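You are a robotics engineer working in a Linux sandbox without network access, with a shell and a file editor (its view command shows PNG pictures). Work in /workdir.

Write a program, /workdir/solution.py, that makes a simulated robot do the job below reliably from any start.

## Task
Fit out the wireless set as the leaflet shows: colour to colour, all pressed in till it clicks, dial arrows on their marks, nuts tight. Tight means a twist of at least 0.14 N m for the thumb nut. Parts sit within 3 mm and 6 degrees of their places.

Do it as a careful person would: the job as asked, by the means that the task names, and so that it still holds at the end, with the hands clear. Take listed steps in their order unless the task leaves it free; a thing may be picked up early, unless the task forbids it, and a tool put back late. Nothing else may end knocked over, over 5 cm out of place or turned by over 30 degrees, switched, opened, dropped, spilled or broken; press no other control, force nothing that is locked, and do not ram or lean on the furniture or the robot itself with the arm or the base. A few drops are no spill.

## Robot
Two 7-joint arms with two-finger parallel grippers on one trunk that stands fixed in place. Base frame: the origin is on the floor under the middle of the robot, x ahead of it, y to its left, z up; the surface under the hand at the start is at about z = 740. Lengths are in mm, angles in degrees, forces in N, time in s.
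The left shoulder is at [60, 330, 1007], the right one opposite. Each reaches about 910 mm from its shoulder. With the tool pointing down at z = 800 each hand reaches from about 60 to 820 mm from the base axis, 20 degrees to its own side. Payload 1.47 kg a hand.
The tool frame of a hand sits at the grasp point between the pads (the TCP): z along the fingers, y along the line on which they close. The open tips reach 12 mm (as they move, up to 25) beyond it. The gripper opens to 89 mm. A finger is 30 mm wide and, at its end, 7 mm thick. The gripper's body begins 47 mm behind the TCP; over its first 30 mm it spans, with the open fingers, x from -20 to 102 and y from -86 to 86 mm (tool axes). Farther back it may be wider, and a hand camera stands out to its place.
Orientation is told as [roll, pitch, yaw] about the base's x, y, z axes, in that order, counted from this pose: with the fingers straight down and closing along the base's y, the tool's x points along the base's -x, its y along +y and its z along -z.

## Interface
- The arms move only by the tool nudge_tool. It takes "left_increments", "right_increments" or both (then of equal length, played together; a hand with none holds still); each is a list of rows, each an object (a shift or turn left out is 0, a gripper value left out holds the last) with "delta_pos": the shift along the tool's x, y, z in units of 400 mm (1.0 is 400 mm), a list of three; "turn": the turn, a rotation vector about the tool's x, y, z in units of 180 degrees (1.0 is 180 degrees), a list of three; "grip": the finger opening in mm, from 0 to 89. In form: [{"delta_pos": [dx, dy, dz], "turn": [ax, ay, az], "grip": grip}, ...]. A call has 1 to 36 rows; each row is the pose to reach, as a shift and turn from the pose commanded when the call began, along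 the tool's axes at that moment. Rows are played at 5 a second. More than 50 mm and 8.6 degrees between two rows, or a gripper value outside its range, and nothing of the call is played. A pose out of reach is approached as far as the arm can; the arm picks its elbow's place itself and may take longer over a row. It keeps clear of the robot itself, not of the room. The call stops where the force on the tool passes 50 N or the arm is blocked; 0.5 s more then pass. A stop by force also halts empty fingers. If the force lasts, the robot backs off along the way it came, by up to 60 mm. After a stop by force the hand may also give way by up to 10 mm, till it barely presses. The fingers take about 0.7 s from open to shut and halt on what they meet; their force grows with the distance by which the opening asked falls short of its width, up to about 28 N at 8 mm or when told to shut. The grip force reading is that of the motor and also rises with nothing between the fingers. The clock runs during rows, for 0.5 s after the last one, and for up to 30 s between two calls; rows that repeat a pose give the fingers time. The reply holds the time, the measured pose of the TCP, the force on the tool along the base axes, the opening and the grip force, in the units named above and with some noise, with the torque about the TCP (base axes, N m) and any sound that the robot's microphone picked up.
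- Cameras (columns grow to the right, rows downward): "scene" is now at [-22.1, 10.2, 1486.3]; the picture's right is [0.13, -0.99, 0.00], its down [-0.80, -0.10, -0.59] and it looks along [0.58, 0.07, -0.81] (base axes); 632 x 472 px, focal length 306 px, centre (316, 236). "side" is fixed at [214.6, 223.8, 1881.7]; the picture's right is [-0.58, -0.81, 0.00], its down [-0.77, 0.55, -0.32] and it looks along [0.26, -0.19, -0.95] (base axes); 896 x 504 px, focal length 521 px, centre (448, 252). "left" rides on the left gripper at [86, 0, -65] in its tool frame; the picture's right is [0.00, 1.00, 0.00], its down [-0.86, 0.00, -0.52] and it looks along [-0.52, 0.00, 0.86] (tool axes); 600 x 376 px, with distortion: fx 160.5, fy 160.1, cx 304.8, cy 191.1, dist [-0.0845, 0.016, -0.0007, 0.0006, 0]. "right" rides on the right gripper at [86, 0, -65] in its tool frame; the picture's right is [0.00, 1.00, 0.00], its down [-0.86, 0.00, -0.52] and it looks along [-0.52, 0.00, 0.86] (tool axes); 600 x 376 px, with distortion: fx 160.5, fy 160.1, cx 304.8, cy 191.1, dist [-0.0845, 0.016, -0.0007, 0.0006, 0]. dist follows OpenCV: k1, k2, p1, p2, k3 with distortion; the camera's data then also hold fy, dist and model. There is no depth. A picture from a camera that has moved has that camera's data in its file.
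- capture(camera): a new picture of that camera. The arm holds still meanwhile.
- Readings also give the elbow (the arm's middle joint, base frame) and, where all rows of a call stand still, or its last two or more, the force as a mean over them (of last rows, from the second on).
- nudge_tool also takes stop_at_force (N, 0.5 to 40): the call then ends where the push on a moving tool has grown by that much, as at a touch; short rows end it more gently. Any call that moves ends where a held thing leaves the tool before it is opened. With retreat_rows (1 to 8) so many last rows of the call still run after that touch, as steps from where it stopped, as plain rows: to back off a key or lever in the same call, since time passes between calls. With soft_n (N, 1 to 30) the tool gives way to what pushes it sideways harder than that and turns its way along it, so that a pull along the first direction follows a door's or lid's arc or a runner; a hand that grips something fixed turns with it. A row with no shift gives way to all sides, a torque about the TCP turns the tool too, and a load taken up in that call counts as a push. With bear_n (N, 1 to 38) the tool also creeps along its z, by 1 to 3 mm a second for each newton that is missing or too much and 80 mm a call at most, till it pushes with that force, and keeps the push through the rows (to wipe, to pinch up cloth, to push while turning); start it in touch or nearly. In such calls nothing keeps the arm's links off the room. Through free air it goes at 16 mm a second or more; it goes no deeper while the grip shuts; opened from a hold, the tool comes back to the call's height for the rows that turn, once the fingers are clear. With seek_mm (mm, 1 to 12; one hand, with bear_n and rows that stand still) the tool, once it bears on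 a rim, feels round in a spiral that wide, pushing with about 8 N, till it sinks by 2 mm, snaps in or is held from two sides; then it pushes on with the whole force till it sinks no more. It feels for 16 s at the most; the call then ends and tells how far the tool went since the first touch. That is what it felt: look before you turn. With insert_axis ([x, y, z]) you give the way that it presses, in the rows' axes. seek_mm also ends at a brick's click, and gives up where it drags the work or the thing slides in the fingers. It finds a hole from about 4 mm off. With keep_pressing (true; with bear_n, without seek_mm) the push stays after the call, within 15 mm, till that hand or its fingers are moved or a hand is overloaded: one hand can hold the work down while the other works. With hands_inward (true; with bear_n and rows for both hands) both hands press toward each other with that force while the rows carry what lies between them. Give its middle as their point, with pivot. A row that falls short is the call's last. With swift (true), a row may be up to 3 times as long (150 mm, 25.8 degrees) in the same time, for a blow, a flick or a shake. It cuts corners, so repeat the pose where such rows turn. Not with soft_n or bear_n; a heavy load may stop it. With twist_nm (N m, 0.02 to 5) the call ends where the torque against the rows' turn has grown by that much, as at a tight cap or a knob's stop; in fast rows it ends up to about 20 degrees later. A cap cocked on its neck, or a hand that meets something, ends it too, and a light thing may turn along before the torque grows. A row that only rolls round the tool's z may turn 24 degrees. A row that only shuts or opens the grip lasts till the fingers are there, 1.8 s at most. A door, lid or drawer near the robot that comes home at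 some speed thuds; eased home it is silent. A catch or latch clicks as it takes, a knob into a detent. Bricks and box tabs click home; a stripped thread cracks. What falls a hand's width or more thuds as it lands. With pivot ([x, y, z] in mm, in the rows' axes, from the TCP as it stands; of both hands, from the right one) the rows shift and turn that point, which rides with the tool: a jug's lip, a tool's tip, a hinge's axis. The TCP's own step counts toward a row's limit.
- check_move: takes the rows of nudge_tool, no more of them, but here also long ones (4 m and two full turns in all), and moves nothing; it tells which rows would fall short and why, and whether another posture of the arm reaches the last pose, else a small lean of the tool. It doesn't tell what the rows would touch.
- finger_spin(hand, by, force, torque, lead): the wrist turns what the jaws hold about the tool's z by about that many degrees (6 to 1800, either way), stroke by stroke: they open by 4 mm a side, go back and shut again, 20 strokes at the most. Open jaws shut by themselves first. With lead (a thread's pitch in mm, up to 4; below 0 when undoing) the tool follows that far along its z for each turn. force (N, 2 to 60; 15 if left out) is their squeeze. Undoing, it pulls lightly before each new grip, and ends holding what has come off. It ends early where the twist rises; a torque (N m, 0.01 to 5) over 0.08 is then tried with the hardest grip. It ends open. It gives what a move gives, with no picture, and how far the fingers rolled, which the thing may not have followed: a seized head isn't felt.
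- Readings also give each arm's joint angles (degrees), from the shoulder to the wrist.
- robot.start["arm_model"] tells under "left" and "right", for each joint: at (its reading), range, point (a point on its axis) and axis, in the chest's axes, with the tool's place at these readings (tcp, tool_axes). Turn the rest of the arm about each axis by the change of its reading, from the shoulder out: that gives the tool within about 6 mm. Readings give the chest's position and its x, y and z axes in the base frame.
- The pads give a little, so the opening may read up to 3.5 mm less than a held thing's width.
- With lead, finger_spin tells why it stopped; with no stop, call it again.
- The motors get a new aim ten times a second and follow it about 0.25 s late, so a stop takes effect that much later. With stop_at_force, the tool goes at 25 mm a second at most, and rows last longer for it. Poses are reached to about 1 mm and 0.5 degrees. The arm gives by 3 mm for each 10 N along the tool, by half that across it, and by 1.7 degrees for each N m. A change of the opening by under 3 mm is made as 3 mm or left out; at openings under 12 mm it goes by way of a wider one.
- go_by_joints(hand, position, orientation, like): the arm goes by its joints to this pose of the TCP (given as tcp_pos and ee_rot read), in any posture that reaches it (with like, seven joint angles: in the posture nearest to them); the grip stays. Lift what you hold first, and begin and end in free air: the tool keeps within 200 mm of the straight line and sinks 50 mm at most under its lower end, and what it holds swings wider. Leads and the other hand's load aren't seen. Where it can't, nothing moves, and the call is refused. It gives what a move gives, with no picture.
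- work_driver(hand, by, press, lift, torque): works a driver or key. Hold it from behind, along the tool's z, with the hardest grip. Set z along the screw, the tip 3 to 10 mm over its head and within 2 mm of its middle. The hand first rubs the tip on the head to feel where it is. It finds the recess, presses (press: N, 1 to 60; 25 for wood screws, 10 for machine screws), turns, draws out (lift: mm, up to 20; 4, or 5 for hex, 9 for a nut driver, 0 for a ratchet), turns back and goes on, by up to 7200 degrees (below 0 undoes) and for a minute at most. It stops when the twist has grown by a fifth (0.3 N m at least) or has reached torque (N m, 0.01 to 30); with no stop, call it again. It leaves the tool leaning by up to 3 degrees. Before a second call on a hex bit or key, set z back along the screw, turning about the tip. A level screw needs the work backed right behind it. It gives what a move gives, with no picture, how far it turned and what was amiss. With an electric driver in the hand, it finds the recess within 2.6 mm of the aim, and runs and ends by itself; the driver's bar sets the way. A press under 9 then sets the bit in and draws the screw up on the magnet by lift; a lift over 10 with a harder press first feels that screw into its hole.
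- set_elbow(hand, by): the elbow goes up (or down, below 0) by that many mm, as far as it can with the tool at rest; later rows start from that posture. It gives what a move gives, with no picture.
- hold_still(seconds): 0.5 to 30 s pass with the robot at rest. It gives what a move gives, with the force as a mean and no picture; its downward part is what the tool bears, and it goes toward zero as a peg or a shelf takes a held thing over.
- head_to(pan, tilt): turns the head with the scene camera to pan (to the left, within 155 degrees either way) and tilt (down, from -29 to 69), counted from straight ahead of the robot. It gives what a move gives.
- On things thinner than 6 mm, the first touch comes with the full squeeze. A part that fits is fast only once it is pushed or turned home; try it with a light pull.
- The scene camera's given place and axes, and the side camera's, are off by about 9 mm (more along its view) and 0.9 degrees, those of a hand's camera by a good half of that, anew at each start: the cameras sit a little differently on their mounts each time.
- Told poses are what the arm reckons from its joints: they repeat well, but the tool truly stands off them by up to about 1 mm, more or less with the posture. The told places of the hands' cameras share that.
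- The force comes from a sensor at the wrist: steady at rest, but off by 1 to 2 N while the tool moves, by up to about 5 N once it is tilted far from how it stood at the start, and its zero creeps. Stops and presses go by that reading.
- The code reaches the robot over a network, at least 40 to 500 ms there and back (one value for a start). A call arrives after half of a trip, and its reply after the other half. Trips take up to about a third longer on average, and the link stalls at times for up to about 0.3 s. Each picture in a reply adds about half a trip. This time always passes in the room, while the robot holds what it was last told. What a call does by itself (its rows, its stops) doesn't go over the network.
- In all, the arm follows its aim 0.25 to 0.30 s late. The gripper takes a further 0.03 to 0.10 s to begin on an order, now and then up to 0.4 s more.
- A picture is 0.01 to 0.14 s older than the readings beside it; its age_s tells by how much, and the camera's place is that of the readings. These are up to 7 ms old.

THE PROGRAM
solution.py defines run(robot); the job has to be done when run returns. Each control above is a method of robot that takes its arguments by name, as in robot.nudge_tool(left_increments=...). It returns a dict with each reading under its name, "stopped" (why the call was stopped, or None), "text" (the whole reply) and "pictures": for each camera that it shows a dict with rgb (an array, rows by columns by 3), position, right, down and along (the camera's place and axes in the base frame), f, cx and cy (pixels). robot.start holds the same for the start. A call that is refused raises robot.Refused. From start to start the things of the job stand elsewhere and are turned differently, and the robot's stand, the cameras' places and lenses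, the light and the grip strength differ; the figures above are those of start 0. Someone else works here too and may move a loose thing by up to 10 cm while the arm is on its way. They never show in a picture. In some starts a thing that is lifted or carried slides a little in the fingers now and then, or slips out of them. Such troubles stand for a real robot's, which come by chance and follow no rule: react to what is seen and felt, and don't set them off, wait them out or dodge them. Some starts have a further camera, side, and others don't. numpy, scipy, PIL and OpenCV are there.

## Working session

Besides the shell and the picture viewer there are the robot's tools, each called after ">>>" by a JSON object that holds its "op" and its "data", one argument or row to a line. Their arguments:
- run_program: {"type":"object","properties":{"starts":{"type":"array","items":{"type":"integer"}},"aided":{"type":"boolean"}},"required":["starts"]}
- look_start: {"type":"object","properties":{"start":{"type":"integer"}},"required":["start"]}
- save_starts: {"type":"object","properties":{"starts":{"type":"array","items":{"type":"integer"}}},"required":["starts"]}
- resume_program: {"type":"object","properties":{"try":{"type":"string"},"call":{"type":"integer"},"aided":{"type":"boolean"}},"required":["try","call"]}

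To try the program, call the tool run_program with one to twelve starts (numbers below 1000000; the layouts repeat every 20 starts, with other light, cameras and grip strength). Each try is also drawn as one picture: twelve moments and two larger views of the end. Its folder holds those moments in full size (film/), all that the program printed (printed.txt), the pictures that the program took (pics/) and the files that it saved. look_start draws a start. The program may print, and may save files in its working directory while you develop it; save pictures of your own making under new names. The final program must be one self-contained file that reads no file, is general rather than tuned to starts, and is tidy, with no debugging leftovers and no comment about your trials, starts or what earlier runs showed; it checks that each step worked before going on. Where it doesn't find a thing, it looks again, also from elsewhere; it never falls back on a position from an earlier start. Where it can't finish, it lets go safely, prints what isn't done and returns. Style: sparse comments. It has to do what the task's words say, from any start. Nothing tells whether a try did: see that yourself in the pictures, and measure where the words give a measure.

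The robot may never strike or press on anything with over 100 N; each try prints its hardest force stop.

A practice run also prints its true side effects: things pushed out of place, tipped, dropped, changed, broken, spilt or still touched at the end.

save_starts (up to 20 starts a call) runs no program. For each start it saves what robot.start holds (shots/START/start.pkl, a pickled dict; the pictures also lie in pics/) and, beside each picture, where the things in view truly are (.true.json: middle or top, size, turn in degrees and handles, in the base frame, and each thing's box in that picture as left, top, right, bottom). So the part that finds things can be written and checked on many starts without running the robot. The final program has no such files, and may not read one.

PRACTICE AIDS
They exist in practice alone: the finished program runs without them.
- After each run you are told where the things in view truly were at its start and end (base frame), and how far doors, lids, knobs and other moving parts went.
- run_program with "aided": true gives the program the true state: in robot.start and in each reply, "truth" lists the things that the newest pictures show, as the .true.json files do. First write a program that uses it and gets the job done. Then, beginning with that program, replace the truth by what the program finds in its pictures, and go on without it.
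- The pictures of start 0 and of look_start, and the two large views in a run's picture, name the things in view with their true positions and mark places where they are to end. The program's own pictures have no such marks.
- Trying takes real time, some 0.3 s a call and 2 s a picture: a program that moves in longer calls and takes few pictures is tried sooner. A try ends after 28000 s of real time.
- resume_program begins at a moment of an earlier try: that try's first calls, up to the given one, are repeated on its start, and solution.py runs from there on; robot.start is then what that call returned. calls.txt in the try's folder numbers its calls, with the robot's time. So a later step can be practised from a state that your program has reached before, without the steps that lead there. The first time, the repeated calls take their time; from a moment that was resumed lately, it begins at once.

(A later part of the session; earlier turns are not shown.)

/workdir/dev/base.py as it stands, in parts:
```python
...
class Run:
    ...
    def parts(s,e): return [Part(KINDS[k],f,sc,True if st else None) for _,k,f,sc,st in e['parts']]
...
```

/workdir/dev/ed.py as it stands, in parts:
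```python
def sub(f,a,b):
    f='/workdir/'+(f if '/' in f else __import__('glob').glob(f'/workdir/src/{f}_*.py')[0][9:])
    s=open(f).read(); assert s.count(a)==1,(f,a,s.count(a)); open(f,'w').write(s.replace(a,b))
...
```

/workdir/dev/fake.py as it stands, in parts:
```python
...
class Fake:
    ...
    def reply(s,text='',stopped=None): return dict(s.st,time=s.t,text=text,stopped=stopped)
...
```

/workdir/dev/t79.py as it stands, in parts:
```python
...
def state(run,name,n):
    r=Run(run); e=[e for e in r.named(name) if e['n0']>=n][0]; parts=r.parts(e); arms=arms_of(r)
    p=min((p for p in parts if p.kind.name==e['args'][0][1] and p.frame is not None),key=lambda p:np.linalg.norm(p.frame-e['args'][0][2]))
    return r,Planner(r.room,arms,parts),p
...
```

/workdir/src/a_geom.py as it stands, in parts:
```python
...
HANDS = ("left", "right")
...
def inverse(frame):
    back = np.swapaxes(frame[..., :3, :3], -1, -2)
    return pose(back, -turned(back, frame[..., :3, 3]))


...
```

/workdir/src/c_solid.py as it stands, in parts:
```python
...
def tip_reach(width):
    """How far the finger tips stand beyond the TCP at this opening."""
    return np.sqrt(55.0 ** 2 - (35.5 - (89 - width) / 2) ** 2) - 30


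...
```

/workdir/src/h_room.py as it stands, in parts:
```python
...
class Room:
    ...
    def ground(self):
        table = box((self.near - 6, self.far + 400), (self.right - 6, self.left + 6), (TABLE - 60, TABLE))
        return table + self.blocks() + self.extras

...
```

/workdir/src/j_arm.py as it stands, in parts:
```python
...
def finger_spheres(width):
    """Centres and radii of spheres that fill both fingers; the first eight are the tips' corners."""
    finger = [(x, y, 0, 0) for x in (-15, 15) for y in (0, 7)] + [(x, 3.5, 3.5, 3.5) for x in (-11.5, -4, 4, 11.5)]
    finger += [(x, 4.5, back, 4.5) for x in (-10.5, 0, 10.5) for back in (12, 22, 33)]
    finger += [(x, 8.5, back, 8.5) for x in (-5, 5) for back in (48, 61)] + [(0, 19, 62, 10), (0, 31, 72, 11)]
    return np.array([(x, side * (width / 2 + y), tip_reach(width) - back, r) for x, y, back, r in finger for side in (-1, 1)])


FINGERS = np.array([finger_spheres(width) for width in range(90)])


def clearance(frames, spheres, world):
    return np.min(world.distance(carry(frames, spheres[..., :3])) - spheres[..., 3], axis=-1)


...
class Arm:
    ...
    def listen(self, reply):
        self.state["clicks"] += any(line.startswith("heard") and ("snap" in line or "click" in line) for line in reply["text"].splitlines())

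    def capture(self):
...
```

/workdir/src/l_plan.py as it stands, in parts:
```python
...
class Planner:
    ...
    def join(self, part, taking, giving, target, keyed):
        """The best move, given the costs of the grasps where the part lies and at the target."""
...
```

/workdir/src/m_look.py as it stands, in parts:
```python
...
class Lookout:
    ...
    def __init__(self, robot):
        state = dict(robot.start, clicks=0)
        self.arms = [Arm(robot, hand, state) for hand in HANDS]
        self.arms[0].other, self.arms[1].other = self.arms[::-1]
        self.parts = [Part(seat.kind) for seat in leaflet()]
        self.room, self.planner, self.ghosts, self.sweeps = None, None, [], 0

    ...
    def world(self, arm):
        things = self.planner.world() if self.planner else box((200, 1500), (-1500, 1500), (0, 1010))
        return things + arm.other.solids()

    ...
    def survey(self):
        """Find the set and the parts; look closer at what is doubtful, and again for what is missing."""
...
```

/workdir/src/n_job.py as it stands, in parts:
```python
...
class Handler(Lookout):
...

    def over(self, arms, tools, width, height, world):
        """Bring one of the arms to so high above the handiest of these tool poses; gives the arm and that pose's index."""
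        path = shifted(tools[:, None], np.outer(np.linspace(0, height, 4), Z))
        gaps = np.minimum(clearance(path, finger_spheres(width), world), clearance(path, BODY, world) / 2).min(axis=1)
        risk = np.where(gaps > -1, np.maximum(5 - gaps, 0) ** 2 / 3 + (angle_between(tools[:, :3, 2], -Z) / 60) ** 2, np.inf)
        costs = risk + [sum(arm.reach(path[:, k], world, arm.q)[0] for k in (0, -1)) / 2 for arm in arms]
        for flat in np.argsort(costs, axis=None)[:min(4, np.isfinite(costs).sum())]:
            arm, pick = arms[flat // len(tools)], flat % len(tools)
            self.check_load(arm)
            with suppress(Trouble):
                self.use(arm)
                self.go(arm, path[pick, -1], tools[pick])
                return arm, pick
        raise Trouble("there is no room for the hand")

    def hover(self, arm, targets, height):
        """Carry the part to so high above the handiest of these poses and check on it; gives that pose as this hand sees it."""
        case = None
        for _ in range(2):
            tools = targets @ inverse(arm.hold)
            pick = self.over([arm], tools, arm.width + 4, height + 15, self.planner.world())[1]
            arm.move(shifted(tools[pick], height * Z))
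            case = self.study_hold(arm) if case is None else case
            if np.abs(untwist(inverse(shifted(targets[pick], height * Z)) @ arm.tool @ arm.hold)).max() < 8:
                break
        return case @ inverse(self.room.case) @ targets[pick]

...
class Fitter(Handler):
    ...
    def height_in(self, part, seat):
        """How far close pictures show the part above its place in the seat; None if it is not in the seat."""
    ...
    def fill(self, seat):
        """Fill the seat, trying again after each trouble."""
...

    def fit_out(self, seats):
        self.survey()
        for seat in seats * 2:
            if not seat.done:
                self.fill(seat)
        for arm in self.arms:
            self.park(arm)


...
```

```bash
cd /workdir && cat src/k_grasp.py; sed -n 1,234p src/i_find.py | grep -n "class Part" -A 40
```

```text
# ---------------------------------------------------------------- grasps

def stretch_of(low, high):
    """Contact points along a part's axis, and the length that each stands for."""
    count = max(3, round((high - low) / 2))
    return np.outer(low + (np.arange(count) + 0.5) / count * (high - low), Z), (high - low) / count


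def annulus(inner, outer, step):
    points = level_grid(pose(), outer, outer, 0, step).reshape(-1, 3)
    radii = np.linalg.norm(points, axis=1)
    return points[(radii >= inner) & (radii <= outer)][:, (0, 2, 1)], step ** 2 / 8


def grips_of(name):
    """Where the pads can take a part: the turn that brings y onto the closing line, the width, the contact, and a cost."""
    across, endwise, sideways = np.eye(3), spin(X, 90), spin(Z, 90)
    if name == "link":
        return [(across, 16, (np.array([(x, 0, z) for x in range(-44, 45, 4) for z in (-1.5, 0, 1.5)]), 1.6), 0)]
    if name.endswith("coil"):
        radius, (line, length) = COIL_RADII[name.split()[0]], stretch_of(-9, 9)
        return [(sideways, 19, annulus(15, radius - 1, 4), 0)] + [(spin(X, turn), 2 * radius, (line[:, ::-1], length), 0.8 + abs(turn) / 40)
                                                                  for turn in (0, -22, 22, -44, 44)]
    if name.endswith("valve"):
        widest = 31 if name.startswith("orange") else 20
        return [(across, 43.5, (stretch_of(widest - 5, widest + 5)[0], 2.8), 0), (across, 26, stretch_of(-47, -21), 3)]
    if name.endswith("plug"):
        return [(across, 14, stretch_of(-7, 17), 0), (endwise, 37.7, annulus(0, 3, 1.5), 2)]
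    return {"nut": [(across, 21.7, stretch_of(-3.3, 7.5), 0), (across, 14, stretch_of(-7.5, -3.3), 0), (endwise, 15, annulus(2.5, 7, 2), 1)],
            "cartridge": [(across, 12.2, stretch_of(-27, 27), 0)],
            "knob": [(across, 24, stretch_of(-11.3, 10.6), 0), (endwise, 22.8, annulus(3, 11, 3), 1)],
            "dial": [(across, 34.4, stretch_of(-7, 10.3), 0), (across, 61.6, (stretch_of(-11.3, -9.8)[0], 1.5), 2)]}[name]


def grip_risk(tools, fingers, world, place):
    """What it costs that the hand comes near things in these poses; over 50 where it would touch them."""
    close = world.near(place, 135)
    flat = (np.abs(close.frames[:, 2, 2]) > 0.999) & (close.halves[:, 0] > 50) & (close.frames[:, 2, 3] + close.halves[:, 2] < place[2])
    low, near, body = clearance(tools, fingers[:, :16], close[flat]), np.zeros(len(tools)), np.zeros(len(tools))
    up = low > -3
    low[up] = clearance(tools[up], fingers[up], close[flat])
    near[up] = np.minimum(clearance(tools[up], fingers[up], close[~flat]), 4 + low[up])
    body[up] = clearance(tools[up], BODY, (world + TRUNK).near(place, 330))
    touch = np.maximum(0.7 - np.minimum(low, near), 0) + np.maximum(3 - body, 0)
    return np.maximum(2 - low, 0) / 2 + (np.maximum(5 - near, 0) / 3) ** 2 + (np.maximum(15 - body, 0) / 10) ** 2 + 50 * (touch > 0) + 8 * touch


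def pad_cost(across, deep, length):
    """For contact points so far across and behind the finger tips: how much of each the pads cover, and what that grip costs."""
    contact = np.clip(np.minimum(15 - np.abs(across), np.minimum(deep, 37 - deep)), 0, 5) / 5 * length
    total = contact.sum(axis=-1) + 1e-6
    return contact, 1.5 * np.log(np.maximum(1, 14 / total)) + np.abs(dot(contact, across)) / total / 20


class Grasps:
    """The tool poses in which a kind of part can be held, in the part's frame; each stands for all its copies about z."""
    GAP = 3.0

    def __init__(self, kind):
        self.copies = pose(spin(Z, np.arange(0, 360, 15 if kind.round else 180)))
        grips, rows = grips_of(kind.name), []
        for way, ((turn, width, (points, length), extra), lean) in enumerate(itertools.product(grips, range(0, 360, 15))):
            rot, fingers, found = spin(Y, lean) @ TOOL_DOWN, finger_spheres(width), []
            across, deep = points @ rot[:, 0], points @ rot[:, 2]
            middle = points.mean(axis=0) * (width != 37.7) @ rot[:, 0]
            for aside, depth in itertools.product(np.arange(-40, 41, 4), (2.5, 3.5, 5, 7, 9, 12, 16, 21, 28)):
                contact, cost = pad_cost(across - middle - aside, deep.min() + depth - deep, length)
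                if contact.sum() > 0.9:
                    origin = rot @ (middle + aside, 0, deep.min() + depth - tip_reach(width))
                    centre = turn @ (contact @ points) / contact.sum()
                    cost += extra + np.linalg.norm(centre) / 50 + abs(depth - 16) / 100
                    found.append((cost, pose(turn @ rot, turn @ origin), width, way, centre, depth))
            gaps_left = clearance(np.array([row[1] for row in found]), np.r_[fingers, BODY[:6]], kind.shape.solids) if found else []
            found = sorted((row for row, gap in zip(found, gaps_left) if gap > -0.7), key=lambda row: row[0])
            firsts = np.unique([row[5] for row in found], return_index=True)[1]
            rows += [row[:5] for k, row in enumerate(found) if k in firsts or k % (1 + len(found) // 22) == 0]
        self.cost, self.frames, self.width, self.way, self.centre = (np.array(column) for column in zip(*rows))
        self.fingers = np.array([np.r_[finger_spheres(width)[:8], finger_spheres(width + 2 * self.GAP)] for width in self.width])
        self.leaders = np.unique(self.way, return_index=True)[1]
        self.way = np.searchsorted(self.way[self.leaders], self.way)

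    def frame(self, index):
        copy, k = np.divmod(index, len(self.frames))
        return self.copies[copy] @ self.frames[k]

    def judge(self, frame, world, arms, steepest=95.0, ease=60.0):
        """The cost of each grasp [arm, copy, grasp] with the part at this frame, tilts costing more the less the ease."""
        tools = (frame @ self.copies)[:, None] @ self.frames[self.leaders]
        tilt, place = angle_between(tools[..., :3, 2], -Z), frame[:3, 3]
        world, ways = world.near(place, 700), np.full((len(arms),) + tilt.shape, np.inf)
        free = tilt <= steepest
        free[free] = clearance(tools[free], BODY, (world + TRUNK).near(place, 330)) > -15
        for k, arm in enumerate(arms):
            ways[k][free] = arm.reach(shifted(tools[free], 45 * Z), world, spare=12)[0] + (tilt[free] / ease) ** 2
        cost = ways[:, :, self.way] + self.cost
        copy, k = np.nonzero(np.isfinite(cost).any(axis=0))
        risk = grip_risk((frame @ self.copies)[copy] @ self.frames[k], self.fingers[k], world, place)
        cost[:, copy, k] += np.where(risk < 50, risk, np.inf)
        return cost

    def apart(self, first, second):
        """How far two grippers keep from each other when they hold the part by these grasps."""
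        relative = inverse(self.frame(first)) @ self.frame(second)
        first, second = np.broadcast_arrays(first % len(self.frames), second % len(self.frames))
        gap = np.full(len(relative), -1.0)
        for width in np.unique(self.width[first]):
            pick = (self.width[first] == width) & (relative[:, 2, 2] < 0.3)
            hand = gripper_solids(width) + gripper_solids(width + 10)[1:] + balls(BODY[6:, :3], BODY[6:, 3])
            gap[pick] = clearance(relative[pick], self.fingers[second[pick], :24], hand[:9])
            pick &= gap > 1.5
            gap[pick] = np.minimum(clearance(relative[pick], self.fingers[second[pick]], hand), clearance(relative[pick], BODY, hand) / 3)
        return gap

    def hand_over(self, taking, giving, dice):
        """The cheapest pair of grasps, out of these two tables of costs, in which two hands can hold the part at once."""
        options = []
        for table in (taking, giving):
            ranks = (table + dice.uniform(0, 0.3, table.shape)).argsort(axis=0).argsort(axis=0)
            options.append(np.flatnonzero(np.isfinite(table) & (ranks < 4)))
        if not (len(options[0]) and len(options[1])):
            return np.inf, None, None
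        first, second = (dice.choice(option, 6000) for option in options)
        for sweep in range(5):
            gap = self.apart(first, second)
            cost = np.where(gap > 1.8, taking.flat[first] + giving.flat[second] + (np.maximum(6 - gap, 0) / 3) ** 2, np.inf)
            best = cost.min(), first[cost.argmin()], second[cost.argmin()]
            if np.isinf(best[0]):
                break
            first, second = np.broadcast_arrays(*((options[0], best[2]) if sweep % 2 else (best[1], options[1])))
        return best


78:class Part:
79-    kind: Kind
80-    frame: np.ndarray = None
81-    score: float = 0.0
82-    seat: "Seat" = None
83-    left_in: "Seat" = None
84-    socketed: bool = False
85-    troubles: int = 0
86-    fell_at: np.ndarray = None
87-    missed: list = field(default_factory=list)
88-
89-    @property
90-    def solids(self):
91-        return Solids() if self.frame is None else self.kind.shape.solids.moved(self.frame)
92-
93-    def fall(self):
94-        self.frame, self.fell_at = None, self.frame[:3, 3]
95-
96-
97-def levelled(kind, frames):
98-    """Round parts spun about their axis till their y lies level."""
99-    return frames @ pose(spin(Z, np.degrees(np.arctan2(-frames[..., 2, 1], -frames[..., 2, 0])) * kind.round))
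100-
101-
102-def gaps(kind, frames, ground):
103-    return ground.distance(carry(frames, kind.shape.hull)).min(axis=-1)
104-
105-
106-def settled(kind, frames, ground):
107-    """The nearest poses in which the part rests squarely."""
108-    ups = spin(Y, np.array(kind.rests))[:, 2] @ levelled(kind, frames)[:, :3, :3].swapaxes(1, 2)
109-    frames = pose(align(ups[np.arange(len(ups)), ups[..., 2].argmax(axis=1)], Z) @ frames[:, :3, :3], frames[:, :3, 3])
110-    gap = gaps(kind, frames, ground)
111-    return shifted(frames, np.outer(np.where(np.abs(gap - kind.raised) < np.abs(gap), kind.raised, 0) - gap, Z))
112-
113-
114-def match(kind, frames, views, cover, ground=None):
115-    """How well the views bear out each pose; less for one that floats above the ground or cuts into it."""
116-    score = np.sqrt(edge_score(kind.shape, frames, views, cover, 0.3) * skin_score(kind.shape, frames, views, cover))
117-    if ground is None:
118-        return score
```

```bash
cd /workdir && grep -h "heard" runs/0*/log.txt 2>/dev/null | grep -o "heard[^']*" | sort | uniq -c | sort -rn | head -20; ls runs | tail -30; grep -n "pop" runs/0*/log.txt | cut -c1-260
```

```text
   1013 heard: snap
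      8 heard: thud
      7 heard: crash
      3 heard: thud, thud
      3 heard: pop
016_start700
016_start702
016_start703
016_start706
016_start707
016_start709
016_start710
016_start711
016_start712
016_start714
016_start717
016_start719
017_start702
018_start801
018_start803
018_start804
018_start805
018_start807
018_start808
018_start812
018_start813
018_start814
018_start815
018_start817
018_start819
019_start904
020_start923
020_start924
020_start925
020_start937
runs/014_start502/log.txt:518:   #414 nudge l t=930 [581.8 335.5 847.3] [ -1.  15. 128.] F [-0.8  0.6  4.4] g 24.0   ['heard: pop'] 7s
runs/015_start609/log.txt:3369: #2515 nudge l t=4654 [659.2 130.8 914.8] [  0.  15. -91.] F [0.2 1.9 2.3] g 43.5   ['heard: pop', 'stops so far: 1, the hardest at 50 N'] 9s
runs/020_start937/log.txt:580:  #492 nudge l t=847 [572.  203.3 876.7] [  3. -54. -93.] F [ 0.1  0.7 -1.5] g 13.1   ['heard: pop'] 2s
```

```bash
cd /workdir; nproc
```

```text
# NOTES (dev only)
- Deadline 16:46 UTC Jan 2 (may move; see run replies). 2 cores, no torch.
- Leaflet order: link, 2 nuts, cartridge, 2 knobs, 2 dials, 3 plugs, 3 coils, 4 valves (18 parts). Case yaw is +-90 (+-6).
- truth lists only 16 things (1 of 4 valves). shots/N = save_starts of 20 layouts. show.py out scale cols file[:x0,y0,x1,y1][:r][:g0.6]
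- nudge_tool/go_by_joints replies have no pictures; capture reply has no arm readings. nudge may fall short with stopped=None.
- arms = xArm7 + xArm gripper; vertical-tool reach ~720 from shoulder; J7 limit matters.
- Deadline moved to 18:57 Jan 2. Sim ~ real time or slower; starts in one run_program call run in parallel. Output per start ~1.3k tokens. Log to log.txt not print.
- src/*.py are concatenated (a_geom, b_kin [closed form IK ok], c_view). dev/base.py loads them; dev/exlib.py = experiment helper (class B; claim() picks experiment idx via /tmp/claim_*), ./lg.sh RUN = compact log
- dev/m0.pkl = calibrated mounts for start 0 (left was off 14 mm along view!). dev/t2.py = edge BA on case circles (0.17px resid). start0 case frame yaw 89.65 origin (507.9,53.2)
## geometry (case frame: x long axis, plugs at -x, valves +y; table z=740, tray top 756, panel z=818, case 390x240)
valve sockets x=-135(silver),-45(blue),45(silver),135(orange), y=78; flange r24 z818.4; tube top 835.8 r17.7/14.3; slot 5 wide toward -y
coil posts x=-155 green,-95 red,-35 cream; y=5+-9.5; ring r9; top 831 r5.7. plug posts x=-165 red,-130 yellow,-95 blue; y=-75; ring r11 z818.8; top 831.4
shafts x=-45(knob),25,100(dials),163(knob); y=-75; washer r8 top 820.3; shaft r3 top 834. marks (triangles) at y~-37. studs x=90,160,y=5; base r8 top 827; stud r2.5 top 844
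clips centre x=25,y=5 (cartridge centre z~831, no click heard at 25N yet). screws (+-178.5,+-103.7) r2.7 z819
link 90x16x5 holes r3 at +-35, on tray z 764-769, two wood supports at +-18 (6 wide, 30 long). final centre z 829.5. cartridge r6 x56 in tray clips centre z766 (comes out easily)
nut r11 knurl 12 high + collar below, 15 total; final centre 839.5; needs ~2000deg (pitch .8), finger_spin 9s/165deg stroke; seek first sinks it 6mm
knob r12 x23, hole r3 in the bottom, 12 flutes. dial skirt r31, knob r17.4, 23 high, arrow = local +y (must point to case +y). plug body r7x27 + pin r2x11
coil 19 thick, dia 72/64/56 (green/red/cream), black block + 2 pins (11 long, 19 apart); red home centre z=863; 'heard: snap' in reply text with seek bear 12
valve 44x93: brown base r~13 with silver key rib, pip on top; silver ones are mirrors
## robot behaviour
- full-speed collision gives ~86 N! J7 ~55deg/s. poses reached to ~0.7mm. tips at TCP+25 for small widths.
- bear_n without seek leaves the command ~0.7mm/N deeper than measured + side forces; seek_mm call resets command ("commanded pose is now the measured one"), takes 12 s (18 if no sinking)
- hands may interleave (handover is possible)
gripper (tool frame): pad 30 wide x37 long, 7 thick at tip(9 from 10 back); tip(w)=12+sqrt(55^2-(35.5-(89-w)/2)^2)-42; knuckle z -18..-45, y w/2-2..w/2+17; linkage corner z-50,y=w/2+40;
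 body z<-47: y+-48, x+-20 widening to +-38 at z-140; camera = 20mm cube centred (91.7,0,-74.4) on a stalk => camera-low tilt up to ~42deg on a table, camera-high ~65
2
```

```bash
cd /workdir && cp -r src dev/src_bak9 && cat > /tmp/e1.py <<'EOF'
exec(open('/workdir/dev/ed.py').read())
sub('j', '''FINGERS = np.array([finger_spheres(width) for width in range(90)])
''', '''FINGERS = np.array([finger_spheres(width) for width in range(90)])


def gap_spheres(width):
    return np.array([(x, 0, tip_reach(width) - back, min(width / 2, 7)) for x in (-8, 8) for back in (10, 22, 34, 46, 58)])
''')
sub('j', '''        self.state["clicks"] += any(line.startswith("heard") and ("snap" in line or "click" in line) for line in reply["text"].splitlines())
''', '''        heard = " ".join(line for line in reply["text"].splitlines() if line.startswith("heard"))
        self.state["clicks"] += "snap" in heard or "click" in heard
        self.state["pops"] += "pop" in heard
''')
sub('m', '''        state = dict(robot.start, clicks=0)
        self.arms = [Arm(robot, hand, state) for hand in HANDS]
''', '''        self.state = dict(robot.start, clicks=0, pops=0)
        self.arms = [Arm(robot, hand, self.state) for hand in HANDS]
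''')
sub('n', '''            tools = targets @ inverse(arm.hold)
            pick = self.over([arm], tools, arm.width + 4, height + 15, self.planner.world())[1]
''', '''            tools = targets @ inverse(arm.hold)
            straddles = clearance(tools, gap_spheres(arm.width), self.planner.ground()) < 0
            pick = self.over([arm], tools, arm.width + 4, height + 15, self.planner.world(), 15 * straddles)[1]
''')
sub('n', '''    def over(self, arms, tools, width, height, world):
''', '''    def over(self, arms, tools, width, height, world, extra=0):
''')
sub('n', '''        costs = risk + [sum(''', '''        costs = risk + extra + [sum(''')
sub('n', '''    def fit_out(self, seats):
        self.survey()
        for seat in seats * 2:
            if not seat.done:
                self.fill(seat)
''', '''    def check_beside(self, seat):
        """Something was heard to come off: give up the seats nearby that have lost their parts."""
        for part in self.parts:
            beside = part.seat and part.kind.sort != "valve" and 0 < np.linalg.norm((part.seat.frame - seat.frame)[:2, 3]) < 72
            if beside and self.height_in(part, part.seat) is None:
                part.seat.done, part.seat, part.left_in, part.frame = False, None, None, None

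    def fit_out(self, seats):
        self.survey()
        for seat in seats * 2:
            pops = self.state["pops"]
            if not seat.done:
                self.fill(seat)
            if self.state["pops"] > pops:
                self.check_beside(seat)
''')
EOF
python /tmp/e1.py; cat dev/ed.py; cat dev/trace.py; sed -n 80,140p dev/wrap.py; time python dev/t110.py coil
```

```text
def sub(f,a,b):
    f='/workdir/'+(f if '/' in f else __import__('glob').glob(f'/workdir/src/{f}_*.py')[0][9:])
    s=open(f).read(); assert s.count(a)==1,(f,a,s.count(a)); open(f,'w').write(s.replace(a,b))
def cut(f,a,b,new):
    f='/workdir/'+(f if '/' in f else __import__('glob').glob(f'/workdir/src/{f}_*.py')[0][9:])
    s=open(f).read(); assert s.count(a)==1,(f,a,s.count(a)); i=s.index(a); j=s.index(b,i+1) if b else len(s); open(f,'w').write(s[:i]+new+s[j:])


TRACE_LOOK = 'track_case survey sweep find inspect size_up seek_near find_key review'
TRACE_HAND = 'close_on study_hold show_hold let_go hand_over lay_down'
TRACE_FIT = 'recover advance insert key_in feel_in press_home tighten height_in set_arrow'
        ev = dict(name=name, n0=STATE['n'], args=plain(args), parts=plain(STATE['job'].parts) if STATE['job'] else None); EVENTS.append(ev)
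        try:
            r = f(*a, **k)
        except Trouble as e:
            DEPTH[0] -= 1; log('!', name, 'TROUBLE', e); ev.update(n1=STATE['n'], trouble=str(e)); dump(); raise
        DEPTH[0] -= 1; ev.update(n1=STATE['n'], after=plain(args), result=plain(r), truth=STATE['truth'])
        if after: log('<', name, '' if r is None else brief(r), *[brief(x) for x, b in zip(args, before) if brief(x) != b], 'cpu %.1f' % (time.process_time() - c))
        if name in ('advance', 'survey'): dump()
        return r
    setattr(owner, name, g) if owner else globals().__setitem__(name, g)
VIEWS = {}
_capture = Arm.capture
def capture(self):
    v = _capture(self); v.n = STATE['n']; VIEWS[v.n] = (self.hand, v.tool, self.width)
    off = np.linalg.norm(v.told[:3, 3] - (v.tool @ CAMERA)[:3, 3])
    return v
Arm.capture = capture
_init = Trouble.__init__
def _trouble(self, *a): _init(self, *a); log('~', str(a[0])[:100]) if 'refused' not in a[0] else None
Trouble.__init__ = _trouble
for _n in TRACE_LOOK.split(): traced(Lookout, _n)
for _n in TRACE_FIT.split(): traced(Fitter, _n)
for _n in TRACE_HAND.split(): traced(Handler, _n)
traced(None, 'fit_hold')
for _n in ('route', 'put_aside', 'in_the_way', 'snatch'): traced(Planner, _n)
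traced(None, 'best_spin'); traced(Arm, 'push')
_leaflet, _run = leaflet, run
def run(robot):
    k = claim(); log('BEGIN', k, time.strftime('%X'), os.getcwd())
    try:
        if SUBSETS:
            seats = leaflet(); seats = [seats[i] for i in SUBSETS[k % len(SUBSETS)]]
            Fitter(Proxy(robot)).fit_out(seats)
            print([(s.kind.name, s.done) for s in seats])
        else: _run(Proxy(robot))
    except Exception:
        log(traceback.format_exc()); print(traceback.format_exc()[-500:])
    dump()
    import resource
    log('END', time.strftime('%X'), 'cpu %.0f' % time.process_time(), 'rss', resource.getrusage(resource.RUSAGE_SELF).ru_maxrss // 1024, 't', STATE['t'])
923 715 green coil   w19 belief err 0.5 0 | fit err 0.4 1 | moved 0.4 0 best 1.16 ratio 1.01
923 745 green coil   w19 belief err 6.6 10 | fit err 1.0 1 | moved 4.1 13 best 1.20 ratio 1.93
923 806 red coil     w19 belief err 0.9 0 | fit err 0.8 0 | moved 0.8 0 best 1.34 ratio 1.03
923 820 red coil     w19 belief err 0.3 0 | fit err 0.7 0 | moved 0.7 0 best 1.35 ratio 1.04
923 851 red coil     w19 belief err 5.1 6 | fit err 0.9 0 | moved 3.8 7 best 1.43 ratio 1.79
923 905 cream coil   w19 belief err 1.4 0 | fit err 0.6 0 | moved 1.6 0 best 1.31 ratio 1.07
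923 918 cream coil   w19 belief err 1.3 0 | fit err 0.9 0 | moved 1.7 0 best 1.34 ratio 1.09
923 932 cream coil   w19 belief err 1.1 0 | fit err 0.8 0 | moved 1.4 1 best 1.35 ratio 1.06
923 1041 cream coil   w19 belief err 1.4 1 | fit err 0.5 0 | moved 1.6 1 best 1.21 ratio 1.13
923 1067 cream coil   w19 belief err 2.2 2 | fit err 0.8 0 | moved 1.1 2 best 1.38 ratio 1.21
924 925 green coil   w19 belief err 0.3 1 | fit err 1.1 0 | moved 1.0 1 best 1.41 ratio 1.04
924 953 green coil   w19 belief err 3.9 3 | fit err 0.9 1 | moved 2.8 7 best 1.23 ratio 1.44
924 1003 red coil     w19 belief err 2.5 1 | fit err 1.1 1 | moved 2.5 1 best 1.37 ratio 1.23
924 1032 red coil     w19 belief err 7.1 13 | fit err 0.9 0 | moved 4.1 13 best 1.43 ratio 1.95
924 1090 cream coil   w19 belief err 0.5 1 | fit err 1.2 0 | moved 0.8 2 best 1.13 ratio 1.11
924 1101 cream coil   w19 belief err 0.6 1 | fit err 1.2 0 | moved 0.7 2 best 1.08 ratio 1.09
924 1125 cream coil   w19 belief err 4.6 7 | fit err 2.2 1 | moved 3.9 10 best 1.27 ratio 1.76
924 1151 cream coil   w19 belief err 1.8 1 | fit err 1.7 0 | moved 0.1 1 best 1.34 ratio 1.02
925 712 green coil   w19 belief err 1.8 0 | fit err 1.8 0 | moved 2.2 0 best 1.50 ratio 1.17
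925 725 green coil   w19 belief err 1.3 1 | fit err 0.8 0 | moved 0.9 1 best 1.46 ratio 1.02
925 823 green coil   w72 belief err 2.1 1 | fit err 1.4 1 | moved 2.4 1 best 1.38 ratio 1.24
925 851 green coil   w19 belief err 0.9 1 | fit err 1.1 2 | moved 1.2 4 best 1.48 ratio 1.02
925 898 red coil     w19 belief err 2.5 0 | fit err 0.8 0 | moved 2.7 0 best 1.61 ratio 1.21
925 922 red coil     w19 belief err 5.2 6 | fit err 0.6 2 | moved 3.3 9 best 1.38 ratio 1.27
925 950 red coil     w19 belief err 0.4 1 | fit err 0.4 0 | moved 0.7 1 best 1.38 ratio 1.04
925 1006 cream coil   w19 belief err 1.1 0 | fit err 1.1 1 | moved 0.5 1 best 1.27 ratio 1.03
925 1023 cream coil   w19 belief err 1.4 0 | fit err 1.1 0 | moved 0.8 1 best 1.37 ratio 1.02
925 1131 cream coil   w19 belief err 15.7 2 | fit err 5.3 21 | moved 15.7 23 best 1.12 ratio 2.07
925 1523 cream coil   w19 belief err 1.4 4 | fit err 1.4 0 | moved 2.0 4 best 1.25 ratio 1.14
937 911 green coil   w19 belief err 0.9 0 | fit err 0.7 1 | moved 1.4 1 best 1.37 ratio 1.16
937 933 green coil   w19 belief err 8.9 14 | fit err 1.6 0 | moved 4.3 14 best 1.23 ratio 2.11
937 1000 green coil   w19 belief err 1.8 0 | fit err 2.0 1 | moved 3.6 2 best 1.31 ratio 1.24
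937 1052 red coil     w19 belief err 1.1 0 | fit err 1.2 1 | moved 0.9 1 best 1.40 ratio 1.06
937 1124 red coil     w19 belief err 14.8 4 | fit err 2.1 1 | moved 13.1 3 best 1.22 ratio 2.85
937 1185 cream coil   w19 belief err 1.6 1 | fit err 1.0 1 | moved 2.2 0 best 1.11 ratio 1.09
937 1199 cream coil   w19 belief err 1.7 1 | fit err 0.8 1 | moved 2.3 1 best 1.09 ratio 1.10
937 1227 cream coil   w19 belief err 7.0 9 | fit err 2.1 0 | moved 2.8 9 best 1.19 ratio 1.23
real	0m25.571s
user	0m42.830s
sys	0m0.851s
```

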